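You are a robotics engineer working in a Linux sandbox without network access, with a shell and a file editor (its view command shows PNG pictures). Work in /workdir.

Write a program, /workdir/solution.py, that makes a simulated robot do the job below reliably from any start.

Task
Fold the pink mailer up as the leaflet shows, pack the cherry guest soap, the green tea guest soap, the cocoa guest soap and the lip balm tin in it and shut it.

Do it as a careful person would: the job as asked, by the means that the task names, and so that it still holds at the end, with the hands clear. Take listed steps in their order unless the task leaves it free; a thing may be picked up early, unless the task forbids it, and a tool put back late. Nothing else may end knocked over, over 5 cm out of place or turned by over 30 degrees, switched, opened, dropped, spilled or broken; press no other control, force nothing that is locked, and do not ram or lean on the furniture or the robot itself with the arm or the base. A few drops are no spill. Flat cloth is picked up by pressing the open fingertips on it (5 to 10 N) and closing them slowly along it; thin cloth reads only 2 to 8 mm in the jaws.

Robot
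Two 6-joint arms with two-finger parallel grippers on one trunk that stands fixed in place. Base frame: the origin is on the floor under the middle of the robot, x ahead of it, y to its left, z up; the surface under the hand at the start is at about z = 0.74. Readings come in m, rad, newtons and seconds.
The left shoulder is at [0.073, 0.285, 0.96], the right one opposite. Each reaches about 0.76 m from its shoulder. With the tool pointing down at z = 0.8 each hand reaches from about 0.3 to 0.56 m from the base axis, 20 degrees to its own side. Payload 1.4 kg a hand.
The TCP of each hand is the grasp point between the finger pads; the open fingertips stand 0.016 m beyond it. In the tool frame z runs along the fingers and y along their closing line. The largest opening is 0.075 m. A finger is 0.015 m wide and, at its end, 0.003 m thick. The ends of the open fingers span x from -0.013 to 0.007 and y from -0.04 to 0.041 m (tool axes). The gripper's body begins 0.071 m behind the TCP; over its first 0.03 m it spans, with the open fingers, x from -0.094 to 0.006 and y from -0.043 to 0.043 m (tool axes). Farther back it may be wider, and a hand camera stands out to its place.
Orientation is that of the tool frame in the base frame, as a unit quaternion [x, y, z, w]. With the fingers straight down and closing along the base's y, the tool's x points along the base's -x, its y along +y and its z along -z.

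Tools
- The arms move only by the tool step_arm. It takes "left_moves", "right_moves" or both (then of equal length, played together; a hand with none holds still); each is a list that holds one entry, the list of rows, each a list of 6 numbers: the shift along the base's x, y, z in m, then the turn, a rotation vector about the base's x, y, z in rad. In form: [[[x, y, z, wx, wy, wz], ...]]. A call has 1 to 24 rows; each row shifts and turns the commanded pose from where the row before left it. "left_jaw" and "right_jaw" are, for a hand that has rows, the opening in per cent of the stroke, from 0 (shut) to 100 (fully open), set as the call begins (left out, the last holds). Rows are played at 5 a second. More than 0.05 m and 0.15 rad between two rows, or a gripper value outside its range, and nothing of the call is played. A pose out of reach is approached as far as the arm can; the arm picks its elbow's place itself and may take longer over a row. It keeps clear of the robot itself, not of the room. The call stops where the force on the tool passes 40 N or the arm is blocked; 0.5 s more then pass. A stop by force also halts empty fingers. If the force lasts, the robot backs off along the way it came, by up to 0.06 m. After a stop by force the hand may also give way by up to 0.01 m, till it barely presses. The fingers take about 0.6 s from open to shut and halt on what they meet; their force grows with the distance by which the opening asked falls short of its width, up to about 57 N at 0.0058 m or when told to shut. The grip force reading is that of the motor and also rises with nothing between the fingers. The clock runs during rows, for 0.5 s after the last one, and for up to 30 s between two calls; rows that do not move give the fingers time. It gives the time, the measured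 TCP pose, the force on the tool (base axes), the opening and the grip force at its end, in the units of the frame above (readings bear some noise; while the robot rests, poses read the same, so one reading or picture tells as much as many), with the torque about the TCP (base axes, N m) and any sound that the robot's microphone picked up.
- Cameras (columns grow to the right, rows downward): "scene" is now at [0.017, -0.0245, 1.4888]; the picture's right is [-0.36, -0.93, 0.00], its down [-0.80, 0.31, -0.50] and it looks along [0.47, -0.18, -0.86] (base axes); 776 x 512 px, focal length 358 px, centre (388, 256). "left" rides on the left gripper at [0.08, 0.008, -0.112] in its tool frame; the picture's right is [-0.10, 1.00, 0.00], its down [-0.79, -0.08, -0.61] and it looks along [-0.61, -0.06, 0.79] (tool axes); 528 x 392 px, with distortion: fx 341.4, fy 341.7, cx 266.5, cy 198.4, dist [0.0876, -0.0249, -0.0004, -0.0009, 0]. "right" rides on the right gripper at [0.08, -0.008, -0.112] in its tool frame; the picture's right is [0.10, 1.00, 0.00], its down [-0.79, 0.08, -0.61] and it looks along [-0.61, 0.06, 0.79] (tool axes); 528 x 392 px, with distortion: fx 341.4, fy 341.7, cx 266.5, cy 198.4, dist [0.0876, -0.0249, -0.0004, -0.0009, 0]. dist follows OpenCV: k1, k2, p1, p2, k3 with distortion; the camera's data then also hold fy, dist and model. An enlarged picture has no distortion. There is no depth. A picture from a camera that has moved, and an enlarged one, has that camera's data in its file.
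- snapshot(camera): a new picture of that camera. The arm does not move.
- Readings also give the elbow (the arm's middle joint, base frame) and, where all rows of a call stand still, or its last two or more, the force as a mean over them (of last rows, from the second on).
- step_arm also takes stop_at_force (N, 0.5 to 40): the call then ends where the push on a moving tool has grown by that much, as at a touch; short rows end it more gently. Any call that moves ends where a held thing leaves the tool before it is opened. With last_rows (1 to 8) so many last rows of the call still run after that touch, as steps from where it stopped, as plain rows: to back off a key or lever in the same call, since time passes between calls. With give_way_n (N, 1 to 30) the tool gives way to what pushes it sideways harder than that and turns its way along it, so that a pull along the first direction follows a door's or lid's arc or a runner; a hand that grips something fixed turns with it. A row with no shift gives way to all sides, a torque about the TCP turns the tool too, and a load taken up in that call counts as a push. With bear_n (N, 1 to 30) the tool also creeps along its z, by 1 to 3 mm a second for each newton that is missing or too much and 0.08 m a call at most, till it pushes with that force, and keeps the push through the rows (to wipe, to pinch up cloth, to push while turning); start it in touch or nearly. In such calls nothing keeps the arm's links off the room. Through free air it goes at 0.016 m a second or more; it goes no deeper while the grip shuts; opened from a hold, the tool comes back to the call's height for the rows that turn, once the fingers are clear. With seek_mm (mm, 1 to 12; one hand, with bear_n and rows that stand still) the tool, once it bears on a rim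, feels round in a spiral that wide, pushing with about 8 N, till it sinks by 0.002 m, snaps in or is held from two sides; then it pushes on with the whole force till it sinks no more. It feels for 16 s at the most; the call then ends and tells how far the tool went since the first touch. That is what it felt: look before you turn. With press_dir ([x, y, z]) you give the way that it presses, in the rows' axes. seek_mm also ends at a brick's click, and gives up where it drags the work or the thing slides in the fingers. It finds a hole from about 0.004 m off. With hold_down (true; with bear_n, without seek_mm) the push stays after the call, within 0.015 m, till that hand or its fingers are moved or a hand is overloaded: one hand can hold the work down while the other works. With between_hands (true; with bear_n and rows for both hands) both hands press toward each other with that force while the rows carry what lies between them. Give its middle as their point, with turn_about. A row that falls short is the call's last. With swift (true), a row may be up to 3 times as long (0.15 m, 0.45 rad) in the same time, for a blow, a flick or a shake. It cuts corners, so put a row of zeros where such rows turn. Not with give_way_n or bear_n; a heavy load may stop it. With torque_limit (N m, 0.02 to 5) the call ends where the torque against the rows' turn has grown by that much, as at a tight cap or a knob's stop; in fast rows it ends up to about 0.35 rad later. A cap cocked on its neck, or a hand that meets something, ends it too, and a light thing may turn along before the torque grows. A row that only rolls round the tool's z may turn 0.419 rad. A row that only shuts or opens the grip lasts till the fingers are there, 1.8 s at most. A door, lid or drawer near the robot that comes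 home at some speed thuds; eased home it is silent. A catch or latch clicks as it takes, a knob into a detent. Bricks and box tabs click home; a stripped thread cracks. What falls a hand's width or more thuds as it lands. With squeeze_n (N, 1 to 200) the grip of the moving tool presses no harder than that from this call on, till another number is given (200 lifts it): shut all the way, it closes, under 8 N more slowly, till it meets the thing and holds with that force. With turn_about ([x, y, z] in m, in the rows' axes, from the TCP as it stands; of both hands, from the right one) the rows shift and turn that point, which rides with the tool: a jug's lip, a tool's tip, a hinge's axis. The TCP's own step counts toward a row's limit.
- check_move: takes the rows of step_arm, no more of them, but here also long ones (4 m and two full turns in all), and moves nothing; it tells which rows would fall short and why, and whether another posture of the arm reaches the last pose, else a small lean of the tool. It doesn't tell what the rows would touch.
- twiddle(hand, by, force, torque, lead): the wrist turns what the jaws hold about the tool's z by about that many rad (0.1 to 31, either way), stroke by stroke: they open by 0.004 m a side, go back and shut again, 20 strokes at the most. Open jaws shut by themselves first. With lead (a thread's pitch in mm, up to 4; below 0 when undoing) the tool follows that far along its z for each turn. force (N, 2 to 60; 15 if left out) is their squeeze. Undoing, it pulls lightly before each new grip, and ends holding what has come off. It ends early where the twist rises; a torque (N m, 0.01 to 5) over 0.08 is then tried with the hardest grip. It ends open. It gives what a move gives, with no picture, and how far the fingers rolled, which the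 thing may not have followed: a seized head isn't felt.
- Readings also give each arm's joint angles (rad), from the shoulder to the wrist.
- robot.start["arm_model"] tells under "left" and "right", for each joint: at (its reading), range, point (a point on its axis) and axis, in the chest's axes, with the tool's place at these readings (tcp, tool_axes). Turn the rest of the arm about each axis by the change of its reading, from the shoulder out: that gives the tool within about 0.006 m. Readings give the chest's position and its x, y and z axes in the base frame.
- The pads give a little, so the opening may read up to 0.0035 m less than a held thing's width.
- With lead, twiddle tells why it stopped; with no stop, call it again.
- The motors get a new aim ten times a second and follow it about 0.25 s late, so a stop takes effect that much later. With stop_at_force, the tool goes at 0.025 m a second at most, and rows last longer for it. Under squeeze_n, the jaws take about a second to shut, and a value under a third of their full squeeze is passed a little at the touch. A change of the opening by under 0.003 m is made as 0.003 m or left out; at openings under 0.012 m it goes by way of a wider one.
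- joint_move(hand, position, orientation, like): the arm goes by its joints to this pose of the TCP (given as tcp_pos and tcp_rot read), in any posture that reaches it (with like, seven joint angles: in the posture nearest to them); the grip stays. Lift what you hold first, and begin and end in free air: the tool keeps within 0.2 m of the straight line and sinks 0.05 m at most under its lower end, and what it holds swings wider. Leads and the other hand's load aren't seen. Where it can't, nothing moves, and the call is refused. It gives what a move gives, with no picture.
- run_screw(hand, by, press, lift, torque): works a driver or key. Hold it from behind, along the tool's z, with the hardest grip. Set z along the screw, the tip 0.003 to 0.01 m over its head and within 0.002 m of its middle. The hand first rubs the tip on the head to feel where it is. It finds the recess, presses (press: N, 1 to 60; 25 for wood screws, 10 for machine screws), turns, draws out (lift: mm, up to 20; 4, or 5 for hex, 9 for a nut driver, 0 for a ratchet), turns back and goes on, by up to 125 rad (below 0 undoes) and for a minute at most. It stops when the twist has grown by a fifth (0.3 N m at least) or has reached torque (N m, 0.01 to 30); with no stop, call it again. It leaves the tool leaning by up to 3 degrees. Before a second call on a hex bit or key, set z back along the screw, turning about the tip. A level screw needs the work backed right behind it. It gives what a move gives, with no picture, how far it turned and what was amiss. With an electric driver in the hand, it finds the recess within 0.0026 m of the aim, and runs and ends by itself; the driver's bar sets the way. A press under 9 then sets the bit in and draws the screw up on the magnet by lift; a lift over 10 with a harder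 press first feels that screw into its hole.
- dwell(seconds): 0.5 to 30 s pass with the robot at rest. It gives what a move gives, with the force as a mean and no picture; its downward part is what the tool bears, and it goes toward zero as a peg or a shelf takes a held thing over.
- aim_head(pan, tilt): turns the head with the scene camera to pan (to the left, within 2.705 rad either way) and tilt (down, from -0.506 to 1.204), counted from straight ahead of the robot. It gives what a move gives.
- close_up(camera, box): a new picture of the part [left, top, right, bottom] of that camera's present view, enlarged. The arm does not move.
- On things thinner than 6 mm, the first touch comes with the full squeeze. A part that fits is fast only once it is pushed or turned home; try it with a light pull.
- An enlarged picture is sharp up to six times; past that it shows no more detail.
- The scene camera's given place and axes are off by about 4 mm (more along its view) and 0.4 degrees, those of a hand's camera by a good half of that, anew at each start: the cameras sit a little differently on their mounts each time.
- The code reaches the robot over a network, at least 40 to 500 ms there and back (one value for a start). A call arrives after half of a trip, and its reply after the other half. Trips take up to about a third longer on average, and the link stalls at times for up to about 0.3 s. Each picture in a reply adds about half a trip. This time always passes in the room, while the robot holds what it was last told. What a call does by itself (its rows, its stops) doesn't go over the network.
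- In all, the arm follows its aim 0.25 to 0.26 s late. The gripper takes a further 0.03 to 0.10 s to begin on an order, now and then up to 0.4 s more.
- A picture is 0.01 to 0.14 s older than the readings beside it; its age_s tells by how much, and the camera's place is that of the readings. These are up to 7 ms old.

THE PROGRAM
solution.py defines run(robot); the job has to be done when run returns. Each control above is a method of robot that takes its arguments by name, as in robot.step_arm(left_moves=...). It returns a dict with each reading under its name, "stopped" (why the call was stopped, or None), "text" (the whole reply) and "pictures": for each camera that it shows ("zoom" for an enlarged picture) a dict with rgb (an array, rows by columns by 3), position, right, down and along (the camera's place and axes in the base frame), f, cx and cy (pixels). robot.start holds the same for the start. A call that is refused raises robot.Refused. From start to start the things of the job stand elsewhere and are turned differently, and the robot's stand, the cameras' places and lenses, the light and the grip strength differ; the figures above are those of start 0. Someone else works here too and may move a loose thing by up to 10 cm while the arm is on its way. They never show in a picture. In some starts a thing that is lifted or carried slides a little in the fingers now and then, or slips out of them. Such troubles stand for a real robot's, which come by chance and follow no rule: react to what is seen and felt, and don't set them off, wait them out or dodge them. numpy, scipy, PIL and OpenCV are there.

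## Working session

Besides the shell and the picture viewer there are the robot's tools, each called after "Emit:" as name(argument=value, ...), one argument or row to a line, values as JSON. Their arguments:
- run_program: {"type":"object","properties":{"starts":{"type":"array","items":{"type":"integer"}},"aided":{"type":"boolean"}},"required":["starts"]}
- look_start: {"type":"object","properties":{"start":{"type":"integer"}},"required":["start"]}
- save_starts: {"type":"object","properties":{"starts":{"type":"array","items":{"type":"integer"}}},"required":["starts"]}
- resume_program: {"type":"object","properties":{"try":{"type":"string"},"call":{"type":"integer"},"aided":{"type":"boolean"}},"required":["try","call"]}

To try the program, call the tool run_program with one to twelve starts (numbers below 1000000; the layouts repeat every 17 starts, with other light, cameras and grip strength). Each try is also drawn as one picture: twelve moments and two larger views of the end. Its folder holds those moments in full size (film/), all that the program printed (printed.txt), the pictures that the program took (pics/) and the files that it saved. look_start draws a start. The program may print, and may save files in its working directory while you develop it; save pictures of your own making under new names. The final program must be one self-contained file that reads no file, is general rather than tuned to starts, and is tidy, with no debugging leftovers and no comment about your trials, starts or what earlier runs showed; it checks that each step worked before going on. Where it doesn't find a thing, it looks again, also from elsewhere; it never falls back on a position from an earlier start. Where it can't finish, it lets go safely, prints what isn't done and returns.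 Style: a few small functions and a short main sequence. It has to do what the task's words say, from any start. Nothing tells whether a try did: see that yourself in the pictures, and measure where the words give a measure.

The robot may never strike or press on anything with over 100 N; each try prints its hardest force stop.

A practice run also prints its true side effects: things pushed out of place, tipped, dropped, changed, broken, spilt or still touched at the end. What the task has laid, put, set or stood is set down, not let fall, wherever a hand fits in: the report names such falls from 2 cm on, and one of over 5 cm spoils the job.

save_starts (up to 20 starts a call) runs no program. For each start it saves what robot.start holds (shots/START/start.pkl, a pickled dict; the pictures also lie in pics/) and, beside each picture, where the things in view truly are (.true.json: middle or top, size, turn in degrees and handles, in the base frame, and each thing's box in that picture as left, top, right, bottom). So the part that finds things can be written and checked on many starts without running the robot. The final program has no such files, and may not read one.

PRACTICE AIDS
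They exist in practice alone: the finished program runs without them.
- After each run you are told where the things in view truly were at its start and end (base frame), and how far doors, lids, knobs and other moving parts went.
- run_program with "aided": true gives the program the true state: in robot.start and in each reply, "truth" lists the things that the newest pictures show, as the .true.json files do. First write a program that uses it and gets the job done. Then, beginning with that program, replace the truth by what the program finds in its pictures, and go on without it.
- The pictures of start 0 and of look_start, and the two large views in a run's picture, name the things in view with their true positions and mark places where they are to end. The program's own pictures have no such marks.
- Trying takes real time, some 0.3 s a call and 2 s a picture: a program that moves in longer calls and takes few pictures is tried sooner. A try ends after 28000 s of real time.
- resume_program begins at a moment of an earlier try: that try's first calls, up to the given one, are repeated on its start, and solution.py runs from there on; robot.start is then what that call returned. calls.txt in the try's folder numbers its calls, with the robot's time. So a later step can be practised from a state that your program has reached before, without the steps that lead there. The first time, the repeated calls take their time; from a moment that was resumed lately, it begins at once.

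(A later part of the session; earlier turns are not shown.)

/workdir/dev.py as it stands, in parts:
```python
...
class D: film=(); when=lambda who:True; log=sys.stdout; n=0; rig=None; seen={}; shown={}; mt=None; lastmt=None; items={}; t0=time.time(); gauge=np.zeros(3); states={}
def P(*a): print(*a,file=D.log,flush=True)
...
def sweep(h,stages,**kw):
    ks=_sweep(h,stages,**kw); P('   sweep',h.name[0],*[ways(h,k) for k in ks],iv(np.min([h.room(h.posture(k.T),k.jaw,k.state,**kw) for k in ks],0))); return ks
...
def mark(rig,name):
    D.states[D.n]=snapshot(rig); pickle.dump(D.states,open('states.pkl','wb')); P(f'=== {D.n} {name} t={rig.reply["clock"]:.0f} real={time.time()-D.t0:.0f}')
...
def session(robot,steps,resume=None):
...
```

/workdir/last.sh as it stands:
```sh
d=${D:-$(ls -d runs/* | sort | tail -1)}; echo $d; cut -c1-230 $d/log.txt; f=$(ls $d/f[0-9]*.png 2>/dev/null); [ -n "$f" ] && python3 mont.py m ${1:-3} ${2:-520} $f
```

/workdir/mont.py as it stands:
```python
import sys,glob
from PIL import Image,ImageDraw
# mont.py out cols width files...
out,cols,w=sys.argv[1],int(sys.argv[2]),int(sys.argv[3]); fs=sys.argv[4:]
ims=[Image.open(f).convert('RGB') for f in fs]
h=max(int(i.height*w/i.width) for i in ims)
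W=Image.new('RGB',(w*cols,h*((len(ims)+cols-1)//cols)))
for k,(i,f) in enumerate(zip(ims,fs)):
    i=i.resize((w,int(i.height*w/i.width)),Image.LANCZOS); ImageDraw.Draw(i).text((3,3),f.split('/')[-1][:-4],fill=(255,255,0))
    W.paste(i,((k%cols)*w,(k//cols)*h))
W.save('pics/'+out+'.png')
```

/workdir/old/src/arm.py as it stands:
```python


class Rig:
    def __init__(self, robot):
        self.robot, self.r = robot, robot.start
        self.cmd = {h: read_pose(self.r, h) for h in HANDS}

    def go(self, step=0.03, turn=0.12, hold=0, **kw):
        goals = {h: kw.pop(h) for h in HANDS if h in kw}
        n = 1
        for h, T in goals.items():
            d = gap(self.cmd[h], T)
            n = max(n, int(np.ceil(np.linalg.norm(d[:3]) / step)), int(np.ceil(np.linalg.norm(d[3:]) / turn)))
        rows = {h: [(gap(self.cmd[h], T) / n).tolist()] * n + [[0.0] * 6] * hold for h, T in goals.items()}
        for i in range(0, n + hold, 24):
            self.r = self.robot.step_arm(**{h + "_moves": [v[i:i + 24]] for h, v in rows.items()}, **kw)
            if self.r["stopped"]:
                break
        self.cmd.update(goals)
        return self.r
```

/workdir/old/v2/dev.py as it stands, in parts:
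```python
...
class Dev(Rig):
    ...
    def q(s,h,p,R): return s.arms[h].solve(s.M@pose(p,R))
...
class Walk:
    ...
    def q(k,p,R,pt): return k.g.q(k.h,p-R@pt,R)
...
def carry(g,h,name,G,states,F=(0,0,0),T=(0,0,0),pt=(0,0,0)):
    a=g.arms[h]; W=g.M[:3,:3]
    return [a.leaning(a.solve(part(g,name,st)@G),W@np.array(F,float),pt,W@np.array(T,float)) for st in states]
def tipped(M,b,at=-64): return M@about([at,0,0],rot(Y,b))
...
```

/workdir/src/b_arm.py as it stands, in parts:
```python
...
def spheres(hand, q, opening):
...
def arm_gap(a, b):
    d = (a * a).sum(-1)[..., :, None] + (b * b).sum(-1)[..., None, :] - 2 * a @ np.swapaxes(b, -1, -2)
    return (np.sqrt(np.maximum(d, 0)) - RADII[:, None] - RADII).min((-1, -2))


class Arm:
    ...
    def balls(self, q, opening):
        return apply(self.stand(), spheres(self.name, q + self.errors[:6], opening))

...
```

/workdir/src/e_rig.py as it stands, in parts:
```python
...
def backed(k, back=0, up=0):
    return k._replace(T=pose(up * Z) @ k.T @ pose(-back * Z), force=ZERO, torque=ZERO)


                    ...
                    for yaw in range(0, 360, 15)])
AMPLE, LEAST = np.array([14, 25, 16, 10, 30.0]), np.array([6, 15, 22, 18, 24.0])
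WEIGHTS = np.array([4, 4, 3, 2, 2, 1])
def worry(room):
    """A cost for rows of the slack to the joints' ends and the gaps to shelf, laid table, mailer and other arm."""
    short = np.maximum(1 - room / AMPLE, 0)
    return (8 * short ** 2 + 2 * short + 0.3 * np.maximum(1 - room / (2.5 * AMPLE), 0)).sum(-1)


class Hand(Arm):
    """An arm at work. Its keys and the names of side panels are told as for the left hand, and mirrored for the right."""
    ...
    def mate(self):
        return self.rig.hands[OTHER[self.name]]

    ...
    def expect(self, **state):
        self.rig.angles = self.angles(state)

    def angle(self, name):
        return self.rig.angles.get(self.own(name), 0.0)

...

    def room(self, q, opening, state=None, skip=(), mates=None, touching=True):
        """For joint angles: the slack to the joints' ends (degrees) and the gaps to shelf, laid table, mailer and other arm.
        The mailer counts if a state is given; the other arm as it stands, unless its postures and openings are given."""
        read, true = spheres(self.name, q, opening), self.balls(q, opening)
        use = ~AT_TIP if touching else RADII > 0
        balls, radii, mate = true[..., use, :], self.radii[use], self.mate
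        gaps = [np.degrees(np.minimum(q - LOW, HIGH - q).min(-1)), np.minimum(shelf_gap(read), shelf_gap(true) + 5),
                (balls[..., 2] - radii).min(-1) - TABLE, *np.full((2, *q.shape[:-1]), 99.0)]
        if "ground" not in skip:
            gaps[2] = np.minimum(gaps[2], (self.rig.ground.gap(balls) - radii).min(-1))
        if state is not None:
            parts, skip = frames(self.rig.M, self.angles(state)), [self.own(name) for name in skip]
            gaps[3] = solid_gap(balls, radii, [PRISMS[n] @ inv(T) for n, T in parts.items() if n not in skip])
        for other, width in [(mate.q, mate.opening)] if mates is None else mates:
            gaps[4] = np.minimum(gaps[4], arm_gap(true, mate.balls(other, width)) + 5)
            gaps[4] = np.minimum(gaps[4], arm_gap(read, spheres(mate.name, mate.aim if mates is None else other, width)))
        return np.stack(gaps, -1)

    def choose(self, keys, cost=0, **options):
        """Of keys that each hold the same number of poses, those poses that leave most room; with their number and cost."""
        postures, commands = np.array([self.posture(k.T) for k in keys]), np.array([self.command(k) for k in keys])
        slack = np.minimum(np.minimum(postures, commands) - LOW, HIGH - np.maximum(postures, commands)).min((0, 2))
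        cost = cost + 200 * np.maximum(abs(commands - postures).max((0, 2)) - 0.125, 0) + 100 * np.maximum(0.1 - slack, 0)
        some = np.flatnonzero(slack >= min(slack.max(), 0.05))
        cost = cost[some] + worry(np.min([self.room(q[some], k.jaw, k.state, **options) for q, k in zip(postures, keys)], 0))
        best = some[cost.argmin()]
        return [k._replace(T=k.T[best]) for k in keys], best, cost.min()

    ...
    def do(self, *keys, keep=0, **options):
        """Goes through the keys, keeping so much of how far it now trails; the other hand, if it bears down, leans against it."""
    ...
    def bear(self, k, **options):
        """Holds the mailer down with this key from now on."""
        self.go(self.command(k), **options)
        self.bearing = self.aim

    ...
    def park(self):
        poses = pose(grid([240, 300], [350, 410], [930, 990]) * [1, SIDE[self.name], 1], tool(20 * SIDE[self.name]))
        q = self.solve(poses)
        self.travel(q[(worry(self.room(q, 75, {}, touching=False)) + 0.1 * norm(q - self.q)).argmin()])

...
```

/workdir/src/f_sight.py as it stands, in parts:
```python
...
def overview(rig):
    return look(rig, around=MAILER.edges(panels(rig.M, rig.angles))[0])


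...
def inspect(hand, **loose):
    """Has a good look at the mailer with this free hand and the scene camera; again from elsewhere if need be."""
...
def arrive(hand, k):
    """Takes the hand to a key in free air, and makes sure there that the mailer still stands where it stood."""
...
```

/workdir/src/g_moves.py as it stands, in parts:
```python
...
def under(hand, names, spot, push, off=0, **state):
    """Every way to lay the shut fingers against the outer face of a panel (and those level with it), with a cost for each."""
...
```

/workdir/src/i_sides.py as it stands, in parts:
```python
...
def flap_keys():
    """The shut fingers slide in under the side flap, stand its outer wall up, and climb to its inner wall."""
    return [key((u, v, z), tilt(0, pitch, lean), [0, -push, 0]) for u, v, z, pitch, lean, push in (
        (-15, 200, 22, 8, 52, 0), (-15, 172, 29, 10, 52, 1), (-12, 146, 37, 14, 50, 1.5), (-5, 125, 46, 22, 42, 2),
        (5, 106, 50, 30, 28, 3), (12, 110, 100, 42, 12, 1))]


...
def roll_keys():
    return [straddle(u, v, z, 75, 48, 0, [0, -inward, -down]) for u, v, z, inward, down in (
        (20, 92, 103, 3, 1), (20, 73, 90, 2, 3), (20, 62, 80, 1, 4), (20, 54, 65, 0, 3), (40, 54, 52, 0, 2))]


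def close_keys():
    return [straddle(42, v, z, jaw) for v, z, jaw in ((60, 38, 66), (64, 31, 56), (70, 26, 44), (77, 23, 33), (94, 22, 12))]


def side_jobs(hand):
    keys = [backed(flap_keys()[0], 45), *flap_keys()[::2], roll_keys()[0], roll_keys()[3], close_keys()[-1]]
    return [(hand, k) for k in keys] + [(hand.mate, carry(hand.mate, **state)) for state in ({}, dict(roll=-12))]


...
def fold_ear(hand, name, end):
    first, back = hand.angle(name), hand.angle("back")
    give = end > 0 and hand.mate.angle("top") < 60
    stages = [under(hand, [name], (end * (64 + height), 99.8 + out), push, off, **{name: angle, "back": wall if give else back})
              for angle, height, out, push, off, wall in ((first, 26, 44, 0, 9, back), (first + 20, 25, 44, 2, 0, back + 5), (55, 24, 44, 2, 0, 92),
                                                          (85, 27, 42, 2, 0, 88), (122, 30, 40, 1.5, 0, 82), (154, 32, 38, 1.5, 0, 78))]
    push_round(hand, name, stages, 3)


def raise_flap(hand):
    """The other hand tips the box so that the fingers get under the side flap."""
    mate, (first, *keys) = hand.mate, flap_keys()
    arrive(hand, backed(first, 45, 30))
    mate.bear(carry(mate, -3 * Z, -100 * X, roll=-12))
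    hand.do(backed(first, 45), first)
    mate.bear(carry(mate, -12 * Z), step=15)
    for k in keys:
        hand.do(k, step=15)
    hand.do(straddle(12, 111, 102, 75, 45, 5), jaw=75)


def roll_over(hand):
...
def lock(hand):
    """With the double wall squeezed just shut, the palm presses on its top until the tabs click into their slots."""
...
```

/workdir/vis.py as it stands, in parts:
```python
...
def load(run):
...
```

```bash
cd /workdir && mkdir -p old/v3 && cp src/*.py old/v3/ && python3 - <<'E'
import re
def sub(f,a,b):
    s=open(f).read(); assert a in s,(f,a); open(f,'w').write(s.replace(a,b))
f='src/e_rig.py'
sub(f,"np.array([14, 25, 16, 10, 30.0]), np.array([6, 15, 22, 18, 24.0])","np.array([14, 25, 16, 10, 22.0]), np.array([6, 15, 22, 18, 12.0])")
sub(f,"def room(self, q, opening, state=None, skip=(), mates=None, touching=True):","def room(self, q, opening, state=None, skip=(), mates=None, touching=True, aim=None):")
sub(f,"""openings are given.\"\"\"
        read, true = spheres(self.name, q, opening), self.balls(q, opening)""","""openings are given.
        The robot keeps its own margin to itself, and goes by the commands for that.\"\"\"
        read, true = spheres(self.name, q if aim is None else aim, opening), self.balls(q, opening)""")
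sub(f,"arm_gap(true, mate.balls(other, width)) + 5)","arm_gap(true, mate.balls(other, width)) - 8)")
sub(f,"mate.aim if mates is None else other, width)))","mate.aim if mates is None else other, width)) - 28)")
sub(f,"""        cost = cost[some] + worry(np.min([self.room(q[some], k.jaw, k.state, **options) for q, k in zip(postures, keys)], 0))
""","""        rooms = [self.room(q[some], k.jaw, k.state, aim=aim[some], **options) for q, aim, k in zip(postures, commands, keys)]
        cost = cost[some] + worry(np.min(rooms, 0))
""")
f='src/i_sides.py'
sub(f,"""        (-15, 200, 22, 8, 52, 0), (-15, 172, 29, 10, 52, 1), (-12, 146, 37, 14, 50, 1.5), (-5, 125, 46, 22, 42, 2),""",
"""        (-15, 252, 42, 8, 52, 0), (-15, 195, 32, 8, 52, 0), (-15, 168, 32, 10, 52, 1), (-12, 146, 37, 14, 50, 1.5), (-5, 125, 46, 22, 42, 2),""")
sub(f,"""    keys = [backed(flap_keys()[0], 45), *flap_keys()[::2], roll_keys()[0], roll_keys()[3], close_keys()[-1]]
    return [(hand, k) for k in keys] + [(hand.mate, carry(hand.mate, **state)) for state in ({}, dict(roll=-12))]
""","""    keys = [*flap_keys()[:2], *flap_keys()[3::2], roll_keys()[0], roll_keys()[3], close_keys()[-1]]
    return [(hand, k) for k in keys] + [(hand.mate, k) for k in (carry(hand.mate), tipped(hand.mate))]
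""")
sub(f,"def side_jobs(hand):",'''def tipped(hand):
    """The key in which the hand has the box tipped toward its own side."""
    return carry(hand, 0.5 * Z, -50 * X, roll=-13, lift=0 if hand.angle("top") > 60 else 28)


def side_jobs(hand):''')
sub(f,"""    mate, (first, *keys) = hand.mate, flap_keys()
    arrive(hand, backed(first, 45, 30))
    mate.bear(carry(mate, -3 * Z, -100 * X, roll=-12))
    hand.do(backed(first, 45), first)
""","""    mate, (outside, beneath, *keys) = hand.mate, flap_keys()
    arrive(hand, backed(outside, up=15))
    mate.bear(tipped(mate))
    hand.do(outside, beneath)
""")
sub(f,"""((first, 26, 44, 0, 9, back), (first + 20, 25, 44, 2, 0, back + 5), (55, 24, 44, 2, 0, 92),
                                                          (85, 27, 42, 2, 0, 88), (122, 30, 40, 1.5, 0, 82), (154, 32, 38, 1.5, 0, 78))]""",
"""((first, 26, 44, 0, 9, back), (first + 20, 25, 44, 2, 0, back + 5), (55, 24, 44, 2, 0, 92),
                                                          (85, 24, 44, 2, 0, 88), (122, 20, 44, 1.5, 0, 78), (156, 18, 42, 1.5, 0, 68))]""")
E
cat > solution.py <<'E'
exec(open('/workdir/dev.py').read())
def steps(rig):
    hand=rig.hands['right']; D.film=['scene']; D.when=lambda who:'roll_over' in who or 'lock' in who
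    raise_flap(hand); roll_over(hand); lock(hand); hand.park()
def run(robot): session(robot, steps, resume=('124_start0',137))
E
```

```text
(no output)
```

Emit:
resume_program(
  try="124_start0",
  call=137,
  aided=true,
)

```text
start 0: the program ran to its end; ended at 217 s after 22 calls; force stops 0; side effects: mailer front is still touched; mailer right inner is still touched; picture: runs/126_start0/film.png
truly, at the start (base frame, m): pink mailer middle [0.461, -0.183, 0.741], turned -96.0 degrees; cherry guest soap middle [0.39, 0.135, 0.757], turned -88.0 degrees; pink mailer inside top [0.465, -0.183, 0.743], turned -96.0 degrees; green tea guest soap middle [0.489, 0.139, 0.757], turned -88.0 degrees; cocoa guest soap middle [0.352, -0.506, 0.757], turned -110.0 degrees; lip balm tin middle [0.446, -0.54, 0.757], turned -110.0 degrees; pink mailer right front ear middle [0.354, -0.301, 0.741], turned to -0.0 degrees (shut 90.0, open 0.0); pink mailer left front ear middle [0.38, -0.045, 0.741], turned to -0.0 degrees (shut 90.0, open 0.0); pink mailer right wall top middle [0.444, -0.352, 0.741], turned to 0.0 degrees (shut 90.0, open 0.0); pink mailer right outer wall middle [0.448, -0.317, 0.741], turned to 0.0 degrees (shut 90.0, open 0.0); pink mailer right inner wall middle [0.441, -0.386, 0.741], turned to 0.0 degrees (shut 90.0, open 0.0); pink mailer front wall middle [0.366, -0.173, 0.741], turned to 0.0 degrees (shut 90.0, open 0.0); order board middle [0.439, 0.137, 0.744], turned -88.0 degrees; pink mailer left wall top middle [0.478, -0.014, 0.741], turned to 0.0 degrees (shut 90.0, open 0.0); pink mailer left inner wall middle [0.481, 0.021, 0.741], turned to 0.0 degrees (shut 90.0, open 0.0); sample board middle [0.399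, -0.523, 0.744], turned -110.0 degrees
truly, at the end (base frame, m): pink mailer middle [0.458, -0.165, 0.741], turned -98.0 degrees; cherry guest soap middle [0.39, 0.135, 0.757], turned -88.0 degrees; cocoa guest soap middle [0.352, -0.506, 0.757], turned -110.0 degrees; lip balm tin middle [0.446, -0.54, 0.757], turned -110.0 degrees; pink mailer right back ear middle [0.496, -0.27, 0.782], turned to 92.6 degrees (shut 90.0, open 0.0); pink mailer right wall top middle [0.443, -0.266, 0.808], turned to 16.8 degrees (shut 90.0, open 0.0); pink mailer right inner wall middle [0.448, -0.234, 0.81], turned to 74.7 degrees (shut 90.0, open 0.0); pink mailer front wall middle [0.394, -0.156, 0.773], turned to 90.0 degrees (shut 90.0, open 0.0); pink mailer right outer wall middle [0.443, -0.267, 0.773], turned to 90.4 degrees (shut 90.0, open 0.0); pink mailer left front ear middle [0.412, -0.029, 0.772], turned to 0.0 degrees (shut 90.0, open 0.0); pink mailer right lid wing middle [0.561, -0.297, 0.855], turned to 2.6 degrees (shut 90.0, open 0.0); pink mailer right front ear middle [0.409, -0.259, 0.772], turned to 89.9 degrees (shut 90.0, open 0.0); pink mailer back wall middle [0.536, -0.176, 0.77], turned to 62.4 degrees (shut 90.0, open 0.0); pink mailer left outer wall middle [0.477, -0.032, 0.742], turned to 0.8 degrees (shut 90.0, open 0.0); pink mailer lid middle [0.578, -0.182, 0.853], turned to 0.7 degrees (shut 90.0, open 0.0); pink mailer left wall top middle [0.482, 0.003, 0.743], turned to 1.3 degrees (shut 90.0, open 0.0)
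truly, parts that move: pink mailer right front ear turns from 90 (shut) to 0 (open) degrees: -0 at the start, -0 to 153.2 on the way, 89.9 at the end; pink mailer left front ear turns from 90 (shut) to 0 (open) degrees: -0 at the start, -0 to -0 on the way, 0 at the end; pink mailer right wall top turns from 90 (shut) to 0 (open) degrees: 0 at the start, -6 to 32.4 on the way, 16.8 at the end; pink mailer right outer wall turns from 90 (shut) to 0 (open) degrees: 0 at the start, 0 to 90.4 on the way, 90.4 at the end; pink mailer right inner wall turns from 90 (shut) to 0 (open) degrees: 0 at the start, -6.6 to 74.7 on the way, 74.7 at the end; pink mailer front wall turns from 90 (shut) to 0 (open) degrees: 0 at the start, 0 to 90.2 on the way, 90 at the end; pink mailer left wall top turns from 90 (shut) to 0 (open) degrees: 0 at the start, 0 to 5.2 on the way, 1.3 at the end; pink mailer left inner wall turns from 90 (shut) to 0 (open) degrees: 0 at the start, 0 to 0 on the way, -0 at the end
```

```bash
cd /workdir && bash last.sh 4 390
```

```text
runs/126_start0
=== 137 raise_flap right t=196 real=327
138 arrive/travel r[-14 253 60]P[-0 -1 -1] F=90 rbe=78 rfe=87 rw=3 B=62 M[454 -173 -8 0]
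140 track  248/0.47 468/0.84 moved [0 -1 -0] err [ 0.9 -0.7 -0.6]  
141 raise_flap l[-63 52 71]P[-0 -1 2]w2.0/56 F=83 lo=2 lt=5 M[456 -170 -8 13]
142 raise_flap r[-18 198 28]P[1 -1 -0] 
143 raise_flap l[-65 50 32]P[-1 0 -10]w2.3/57 F=90 rt=8 ro=15 ri=8 lt=1 M[458 -165 -8 0]
144 raise_flap r[-16 175 28]P[1 -4 -2] rt=12 ro=22 ri=11
145 raise_flap r[-13 149 33]P[1 -3 -2] ro=35
146 raise_flap r[-5 126 49]P[3 -5 -5] rt=5 ro=58 ri=5
147 raise_flap r[5 96 62]P[5 -5 -9] rt=-6 ro=90 rbe=90 ri=-7 rfe=91
148 raise_flap r[13 109 98]P[1 -1 -1] rt=4 ro=84 rbe=86 ri=4 rfe=89
149 raise_flap r[13 147 101]P[4 -0 -4] ro=85
=== 149 roll_over right t=210 real=374
150 roll_over r[16 122 104]P[4 -1 -4] rt=10 ro=90 rbe=92 ri=9
152 roll_over r[18 111 93]P[2 -1 -5] rt=32 rbe=96 ri=13
154 roll_over r[20 104 84]P[1 -1 -4] rt=30 ri=40
156 roll_over r[27 91 77]P[3 0 -7] rt=20 rbe=93 ri=67
158 roll_over r[55 83 73]P[3 1 -7] rt=17 ri=75
FAILED Trouble('the right inner wall does not roll over')  roll_over require
=== 159 FAILED t=217 real=399
```

View /workdir/pics/m.png

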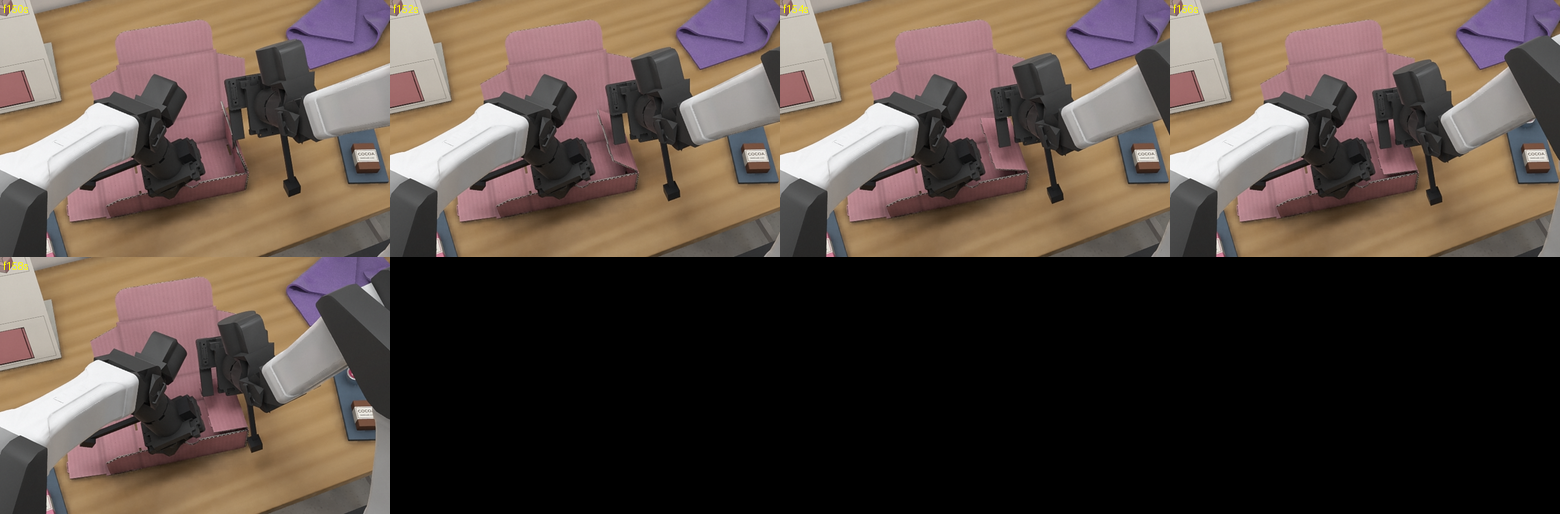

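```bash
cd /workdir && cat > solution.py <<'E'
exec(open('/workdir/dev.py').read())
def see(rig,tag):
    overview(rig); P('  see',tag,f"t={rig.reply['clock']:.0f}",{k:round(D.seen[k],1) for k in ('back','lid','right_back_ear')})
def nudge_lid(hand):
    first=hand.angle('back')
    stages=[under(hand,["lid","wing"],spot,push,off,back=back) for spot,push,off,back in (((170,108),0,12,first),((170,104),1,0,94),((170,112),0,25,85))]
    outside,*keys,clear=sweep(hand,[(backed(stages[0][0],50),stages[0][1]),*stages])
    arrive(hand,outside); hand.do(*keys,step=20,rest=2); see(hand.rig,'pushed'); hand.do(clear,backed(clear,50)); hand.expect(back=82)
def steps(rig):
    hand=rig.hands['right']
    do=Hand.do
    def do2(s,*k,**kw): do(s,*k,**kw); see(rig,'ear')
    Hand.do=do2
    fold_ear(hand,'back_ear',1); Hand.do=do
    inspect(hand,back=10); see(rig,'after ear')
    nudge_lid(hand); see(rig,'nudged')
    for i in range(2): rig.robot.dwell(seconds=6); see(rig,'wait')
    mark(rig,'flap')
    raise_flap(hand); see(rig,'flap'); roll_over(hand); see(rig,'rolled'); lock(hand); hand.park(); see(rig,'end')
def run(robot): session(robot, steps, resume=('124_start0',130))
E
```

```text
(no output)
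```

Emit:
resume_program(
  try="124_start0",
  call=130,
  aided=true,
)

```text
start 0: the program ran to its end; ended at 245 s after 44 calls; force stops 0; side effects: mailer front is still touched; mailer right inner is still touched; picture: runs/127_start0/film.png
truly, at the start (base frame, m): pink mailer middle [0.461, -0.183, 0.741], turned -96.0 degrees; cherry guest soap middle [0.39, 0.135, 0.757], turned -88.0 degrees; pink mailer inside top [0.465, -0.183, 0.743], turned -96.0 degrees; green tea guest soap middle [0.489, 0.139, 0.757], turned -88.0 degrees; cocoa guest soap middle [0.352, -0.506, 0.757], turned -110.0 degrees; lip balm tin middle [0.446, -0.54, 0.757], turned -110.0 degrees; pink mailer right front ear middle [0.354, -0.301, 0.741], turned to -0.0 degrees (shut 90.0, open 0.0); pink mailer left front ear middle [0.38, -0.045, 0.741], turned to -0.0 degrees (shut 90.0, open 0.0); pink mailer right wall top middle [0.444, -0.352, 0.741], turned to 0.0 degrees (shut 90.0, open 0.0); pink mailer right outer wall middle [0.448, -0.317, 0.741], turned to 0.0 degrees (shut 90.0, open 0.0); pink mailer right inner wall middle [0.441, -0.386, 0.741], turned to 0.0 degrees (shut 90.0, open 0.0); pink mailer front wall middle [0.366, -0.173, 0.741], turned to 0.0 degrees (shut 90.0, open 0.0); order board middle [0.439, 0.137, 0.744], turned -88.0 degrees; pink mailer left wall top middle [0.478, -0.014, 0.741], turned to 0.0 degrees (shut 90.0, open 0.0); pink mailer left inner wall middle [0.481, 0.021, 0.741], turned to 0.0 degrees (shut 90.0, open 0.0); sample board middle [0.399, -0.523, 0.744], turned -110.0 degrees
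truly, at the end (base frame, m): pink mailer middle [0.458, -0.162, 0.741], turned -98.0 degrees; cherry guest soap middle [0.39, 0.135, 0.757], turned -88.0 degrees; cocoa guest soap middle [0.352, -0.506, 0.757], turned -110.0 degrees; lip balm tin middle [0.446, -0.54, 0.757], turned -110.0 degrees; pink mailer right wall top middle [0.445, -0.261, 0.806], turned to 65.5 degrees (shut 90.0, open 0.0); pink mailer right back ear middle [0.487, -0.262, 0.777], turned to 98.3 degrees (shut 90.0, open 0.0); pink mailer right inner wall middle [0.449, -0.227, 0.804], turned to 29.2 degrees (shut 90.0, open 0.0); pink mailer front wall middle [0.395, -0.153, 0.773], turned to 90.4 degrees (shut 90.0, open 0.0); pink mailer right outer wall middle [0.444, -0.264, 0.773], turned to 90.4 degrees (shut 90.0, open 0.0); pink mailer right lid wing middle [0.528, -0.288, 0.866], turned to 2.6 degrees (shut 90.0, open 0.0); pink mailer left front ear middle [0.412, -0.026, 0.772], turned to 0.0 degrees (shut 90.0, open 0.0); pink mailer right front ear middle [0.41, -0.256, 0.772], turned to 90.1 degrees (shut 90.0, open 0.0); pink mailer back wall middle [0.527, -0.171, 0.773], turned to 78.9 degrees (shut 90.0, open 0.0); pink mailer left outer wall middle [0.476, -0.028, 0.742], turned to 0.8 degrees (shut 90.0, open 0.0); pink mailer lid middle [0.544, -0.174, 0.865], turned to 1.0 degrees (shut 90.0, open 0.0); pink mailer left wall top middle [0.481, 0.006, 0.743], turned to 1.3 degrees (shut 90.0, open 0.0)
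truly, parts that move: pink mailer right front ear turns from 90 (shut) to 0 (open) degrees: -0 at the start, -0 to 153.2 on the way, 90.1 at the end; pink mailer left front ear turns from 90 (shut) to 0 (open) degrees: -0 at the start, -0 to -0 on the way, 0 at the end; pink mailer right wall top turns from 90 (shut) to 0 (open) degrees: 0 at the start, -6.2 to 68.2 on the way, 65.5 at the end; pink mailer right outer wall turns from 90 (shut) to 0 (open) degrees: 0 at the start, 0 to 90.4 on the way, 90.4 at the end; pink mailer right inner wall turns from 90 (shut) to 0 (open) degrees: 0 at the start, -6 to 29.2 on the way, 29.2 at the end; pink mailer front wall turns from 90 (shut) to 0 (open) degrees: 0 at the start, 0 to 90.5 on the way, 90.4 at the end; pink mailer left wall top turns from 90 (shut) to 0 (open) degrees: 0 at the start, 0 to 5.1 on the way, 1.3 at the end; pink mailer left inner wall turns from 90 (shut) to 0 (open) degrees: 0 at the start, 0 to 0 on the way, -0 at the end
```

```bash
cd /workdir && bash last.sh 4 390
```

```text
runs/127_start0
=== 130 fold_ear right t=183 real=270
   sweep r 60>-60 60>-60 60>-60 60>-60 60>-60 60>-60 60>-60 [32 135 30 10 71]
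131 arrive/travel r[64 197 106]P[1 -1 0] F=90 rfe=87 rw=3 B=79 M[454 -173 -8 0]
134 track  299/0.85 moved [0 1 0] err [ 0.7 -0.1 -0.3]  
135 fold_ear/push_round r[51 66 32]P[3 -2 -1] rbe=151 B=64
136 fold_ear/push_round r[51 66 32]P[2 -2 -1] 
  see ear t=194 {'back': 64.0, 'lid': 0.9, 'right_back_ear': 151.5}
138 fold_ear/push_round r[12 152 70]P[0 0 1] rbe=86
  see ear t=196 {'back': 64.0, 'lid': 0.9, 'right_back_ear': 86.5}
142 track  406/0.82 moved [-0 0 -0] err [ 0.7  0.1 -0.3] B65(64) 
  see after ear t=199 {'back': 64.0, 'lid': 0.9, 'right_back_ear': 86.5}
   sweep r 50>-80 60>-80 30>-100 30>-80 [14 263 56 6 99]
147 track  304/0.70 moved [0 -1 0] err [ 0.9 -0.5 -0.2]  
148  r[65 106 102]P[-1 -1 -3] B=92 L=2
  see pushed t=207 {'back': 92.1, 'lid': 2.5, 'right_back_ear': 86.5}
150  r[109 136 153]P[-0 0 -0] B=80
  see nudged t=209 {'back': 79.9, 'lid': 1.3, 'right_back_ear': 86.5}
  see wait t=209 {'back': 79.9, 'lid': 1.3, 'right_back_ear': 86.5}
  see wait t=209 {'back': 79.9, 'lid': 1.3, 'right_back_ear': 86.5}
=== 155 flap t=209 real=373
=== 155 raise_flap right t=209 real=373
159 track  381/0.79 moved [-0 1 -0] err [ 0.8  0.1 -0.6]  
160 raise_flap l[-62 51 71]P[-0 -1 2]w2.0/57 F=83 lo=2 lt=5 M[456 -171 -8 13]
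161 raise_flap r[-18 197 26]P[0 -0 1] 
162 raise_flap l[-65 52 32]P[-1 0 -10]w2.3/58 F=90 ro=14 rt=8 ri=7 B=78 lt=1 M[458 -162 -8 0]
163 raise_flap r[-16 174 27]P[1 -3 -1] ro=21 rt=12 ri=11
164 raise_flap r[-13 149 36]P[1 -3 -1] ro=35
165 raise_flap r[-8 124 47]P[2 -4 -4] ro=57 rt=6 ri=5
166 raise_flap r[0 95 60]P[6 -5 -9] rfe=90 ro=90 rt=-6 ri=-6 rbe=90
167 raise_flap r[13 108 99]P[1 -0 -1] ro=83 rt=4 ri=3 rbe=88
168 raise_flap r[14 145 100]P[1 0 -1] ro=85
  see flap t=238 {'back': 77.8, 'lid': 1.3, 'right_back_ear': 88.3}
=== 169 roll_over right t=238 real=419
170 roll_over r[17 120 104]P[3 -1 -3] ro=90 rt=10 ri=9 rbe=90
171 roll_over r[19 111 94]P[3 -2 -4] rt=27 ri=13
172 roll_over r[18 102 81]P[0 -1 -3] rt=58 rbe=96
173 roll_over r[28 93 75]P[-2 0 -1] rt=68 ri=17 rbe=99
174 roll_over r[50 86 69]P[3 1 -6] rt=66 ri=29
FAILED Trouble('the right inner wall does not roll over')  roll_over require
=== 174 FAILED t=245 real=437
```

```bash
cd /workdir; ls runs | sed -n '66,106p' | tr '\n' ' '; for r in 080 083 086 090; do echo; echo == $r; cut -c1-200 runs/${r}_start14/printed.txt | head -14; done
```

```text
066_start14 067_start14 068_start14 069_start14 070_start14 071_start14 072_start14 073_start14 074_start14 075_start14 076_start14 077_start14 078_start14 079_start14 080_start14 081_start14 082_start14 083_start14 084_start14 085_start14 086_start14 087_start14 088_start14 089_start14 090_start14 091_start14 092_start14 093_start14 094_start14 095_start14 096_start14 097_start14 098_start14 099_start14 100_start14 101_start14 102_start14 103_start14 104_start14 105_start14 106_start14 
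== 080

== 083

== 086

== 090
```

```bash
cd /workdir && ls runs/080_start14 runs/090_start14 | head -30; for r in 080 083 090; do echo; echo == $r; cut -c1-220 runs/${r}_start14/log.txt | head -14; done
```

```text
runs/080_start14:
calls.txt
film
film.png
log.txt
pics
printed.txt
solution.py
states.pkl

runs/090_start14:
calls.txt
film
film.png
log.txt
pics
printed.txt
solution.py
states.pkl

== 080
     -40 135 98 2nd [-40. 135.  98.] [ 26.4 193.3 105.9 101.1 168.9]
109 turn l[-38.2 139.   93.1] P[ 1.  -1.4 -0.9] li=4.7 lt=5.4 lfe=81.3 lo=69.4 lbe=77 M([0.41, -0.102, 0.741], -110.0, 0)
     -6 112 102 2nd [-71.9 115.7  66.4] [ 25.1 171.5  84.3  91.8 120.3]
110  l[-43.6 110.3  80.1] P[ 0.1 -1.2 -0.9] w74.7/0 r[-62.4 -73.3  35.9] P[-1.3 -2.6 -0. ] w2.5/59 rfe=51.9 lfe=89.5 lo=89.1 F=87.7 ro=6.7 lbe=89.2 M([0.413, -0.1, 0.741], -109.0, 0)
111 look  
     -5 92 103 2nd [-70.9  98.7  67.9] [ 23.2 162.5  89.3  91.5  94.6]
112  l[-37.7  92.4  82.5] P[-0.4 -2.1 -1.8] w74.7/1 r[-61.7 -73.   36.3] P[-1.1 -1.1 -1.1] w2.5/59 li=13.2 lt=18.6 lfe=90.1 lo=90.4 F=88.8 ro=5.1 lbe=93.2
     -2 73 88 2nd [-67.9  79.7  52.9] [ 20.7 151.3  74.3  73.4  70.8]
113  l[-39.1  76.8  69.1] P[ 0.  -2.2 -4.4] w74.8/1 r[-61.2 -73.2  36. ] P[-0.8 -0.9 -3.2] w2.5/59 li=15.8 lt=42.7 F=89.3 ro=4.6 lbe=99.8
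     3 66 84 2nd [-62.9  72.7  48.9] [ 20.  151.3  70.3  68.5  62.1]
114  l[-39.2  74.3  63.2] P[ 0.8 -2.  -6.7] w74.8/1 r[-61.  -73.5  35.8] P[-1.  -2.4 -2.2] w2.5/59 li=26.1 lt=41.3 lbe=101
115 look  
116  r[-61.3 -71.9  36.8] P[ 0.2  0.1 -0.7] w2.5/59 lt=41.7
117  r[-62.1 -72.8  36.2] P[ 0.3  0.3 -1. ] w20.6/0 F=82.5 ro=13.1 lbe=101.4

== 083
     -8 62 42 2nd [-76.9  87.7  27.3] [ 26.9 138.3  59.1  30.3 109.7]
129  l[-53.8  80.9  20.8] P[-0.4  2.3 -0.4] w75.0/0 rbe=55.1 li=50.8 lt=95.3 M([0.416, -0.1, 0.741], -108.0, 0)
     -6 62 40 2nd [-65.1 105.   23.1] [ 42.9 122.2  54.2  20.5 133.7]
     -6 62 40 2nd [-51.3 119.5  23.5] [ 58.3 111.9  54.1  13.6 148. ]
     -6 62 40 2nd [-35.4 130.   28.1] [ 63.8 112.7  58.6   8.4 145.8]
     -6 62 40 2nd [-18.  135.9  34.9] [ 61.1 121.4  65.5   6.8 144. ]
     -6 62 40 2nd [ -6. 137.  40.] [ 57.7 131.1  70.8   4.3 143. ]
130 straddle l[-17.2 108.6  31.9] P[-0.3  2.1  0.7] w75.0/0 rbe=54.1 lt=93 lo=88.3 ro=4.3 li=46.1 M([0.417, -0.099, 0.741], -108.0, 0)
131 look  
     -6 62 34 2nd [ -6. 124.  34.] [ 57.1 128.6  64.8   4.6 143. ]
132  l[-13.7  99.6  32.5] P[ 0.6  0.7 -1.4] w63.4/1 lt=92.3 li=44.8 M([0.418, -0.098, 0.741], -109.0, 0)
     -6 66 28 2nd [ -6. 114.  28.] [ 57.  127.3  58.8   4.8 147.1]
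133  l[-11.7  93.1  28.3] P[ 0.9  0.9 -2.4] w48.8/1 li=48.8 rbe=53.5
     -6 72 20 2nd [ -6. 110.  20.] [ 57.6 127.5  50.8   4.8 149.7]

== 090
129 press r[  26.1 -127.1   26.4] P[  0.5   0.5 -11.3] w2.1/60  M([0.415, -0.1, 0.741], -107.0, 0)
130  l[-47.4  70.7  34.7] P[-1.4  1.3  0.9] w75.0/0 rbe=55.2 ro=4.3 li=32.2 lt=91.9 lo=87.8 F=84.7 M([0.415, -0.1, 0.741], -108.0, 0)
         [87.8, 91.9, 32.2] palm [-68.8  66.2 119.1] pitch 13.0
131 straddle l[-17.5  95.6  40. ] P[-0.7  1.9  1.6] w75.0/0 lt=89.3 li=34.7 F=84.3
         [87.7, 89.3, 34.7] palm [-65.4  97.9 112.8] pitch 29.4
132 slide l[33.3 94.  56.8] P[ 0.1  0.6 -0.6] w75.0/0 lt=80.6 rbe=54.6 li=29 lo=86.7 lfe=89 M([0.417, -0.099, 0.742], -108.0, 0)
         [86.7, 80.6, 29.0] palm [-38.5  95.1 106.3] pitch 51.4
133  l[34.4 88.3 49.7] P[-1.4  1.2 -0.7] w62.1/0 lt=79.7 li=37.6 M([0.417, -0.099, 0.741], -108.0, 0)
         [87.1, 79.7, 37.6] palm [-38.1  90.3  98.2] pitch 52.3
134  l[34.6 84.6 45.9] P[-0.3  1.1 -2.1] w46.2/0 li=44.8 lo=87.5
         [87.5, 79.8, 44.8] palm [-38.1  86.9  93.9] pitch 52.6
135  l[35.4 90.7 44.3] P[ 2.1 -0.3 -4.4] w29.1/2 lt=82.2 li=58.7 lo=89.3 lfe=91.3
         [89.3, 82.2, 58.7] palm [-37.4  91.   92.4] pitch 52.6
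136 shut l[37.  95.8 44.3] P[ 0.2  0.  -1.5] w13.7/47 lt=79.1 li=88.1 lo=90.4 lfe=91.9 M([0.418, -0.099, 0.742], -109.0, 0)
```

```bash
cd /workdir && for r in $(seq 73 118); do f=runs/$(printf %03d $r)_start14/log.txt; [ -f $f ] && echo -n "$r: $(grep -o ' [BF]=[0-9.]*' $f | tr -d '\n' | cut -c1-110) | "; done; echo; python3 - <<'E'
import pickle,json,glob
t=json.load(open(glob.glob('/workdir/shots/14/*scene*.true.json')[0] if glob.glob('/workdir/shots/14/*scene*.true.json') else glob.glob('/workdir/shots/14/pics/*scene*.true.json')[0]))
for x in t if isinstance(t,list) else t['things']:
    if 'mailer' in x['name'] and ('left' in x['name'] or 'right' not in x['name']): print({k:v for k,v in x.items() if k not in ('box',)})
E
```

```text
73:  B=59.9 F=61.1 F=60.6 F=63.4 F=70.6 F=79.3 F=90.5 | 74:  F=81.4 | 75:  | 76:  F=89 F=89.5 F=90.2 F=85.3 F=84.7 F=82.1 | 77:  F=82.2 F=82.7 F=83.3 F=84.4 F=85.6 F=83.3 F=82.8 | 78:  F=85.6 | 79:  F=83.7 | 80:  F=87.7 F=88.8 F=89.3 F=82.5 F=81.8 F=82.4 F=82.9 F=84.2 F=85.2 | 81:  F=81.4 | 82:  F=90.9 F=81.2 | 83:  | 84:  F=62.2 B=65.6 | 85:  F=82.6 | 86:  | 87:  F=83.7 F=86.1 | 88:  | 89:  F=57.8 F=58.3 F=57.3 F=56.5 F=54.4 F=53.6 F=49.8 F=47.6 F=46.4 | 90:  F=84.7 F=84.3 | 91:  B=90 | 92:  | 93:  B=90 | 94:  B=90 | 95:  B=90 | 96:  B=90 B=89.6 | 97:  B=90 | 98:  B=90.8 | 99:  F=83.8 B=84 | 100:  F=83.8 F=86.2 F=87.5 F=87.9 F=88.6 B=90.2 | 101:  B=90.2 F=86.9 F=85.7 F=85.2 F=85.9 | 102:  F=86.8 F=88.3 F=88.7 F=89.3 F=89.7 | 103:  B=87.3 | 104:  B=86.9 | 105:  B=87 | 106:  F=87.3 F=87.8 F=88.2 F=88.7 B=89.1 | 107:  | 108:  B=90.4 B=89.9 F=89.2 | 109:  F=89.3 F=88.6 F=90.4 B=91.1 F=91.1 F=90.1 F=89.2 B=89.8 F=87 B=85.9 F=87.7 B=86.4 | 110:  B=89.8 F=89.1 B=88 B=87.5 B=87.9 B=87.5 B=86 B=89.7 | 111:  | 112:  B=91.2 | 113:  F=89.2 | 114: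  B=89.3 | 115:  F=89.5 B=89.3 | 116:  B=89.8 F=89.2 B=89.3 | 117:  | 118:  B=89.8 B=90.2 B=90.8 B=91.2 | 
{'name': 'pink mailer', 'centre': [0.412, -0.109, 0.741], 'size': [0.206, 0.128, 0.003], 'yaw': -109.0, 'tilt': 0, 'foot_top_z': [0.74, 0.743]}
{'name': 'pink mailer inside', 'top': [0.416, -0.11, 0.743], 'size': [0.162, 0.101], 'yaw': -109.0}
{'name': 'pink mailer back wall', 'centre': [0.502, -0.14, 0.741], 'moves': 'turns', 'axis': [-0.33, -0.94, 0.0], 'pivot': [0.472, -0.13, 0.741], 'now': -0.0, 'shut_open': [90.0, 0.0]}
{'name': 'pink mailer front wall', 'centre': [0.322, -0.077, 0.741], 'moves': 'turns', 'axis': [0.33, 0.94, 0.0], 'pivot': [0.351, -0.088, 0.741], 'now': 0.0, 'shut_open': [90.0, 0.0]}
{'name': 'pink mailer left front ear', 'centre': [0.365, 0.044, 0.741], 'handles': [[0.377, 0.064, 0.741]], 'moves': 'turns', 'axis': [0.94, -0.33, 0.0], 'pivot': [0.354, 0.017, 0.741], 'now': -0.0, 'shut_open': [90.0, 0.0]}
```

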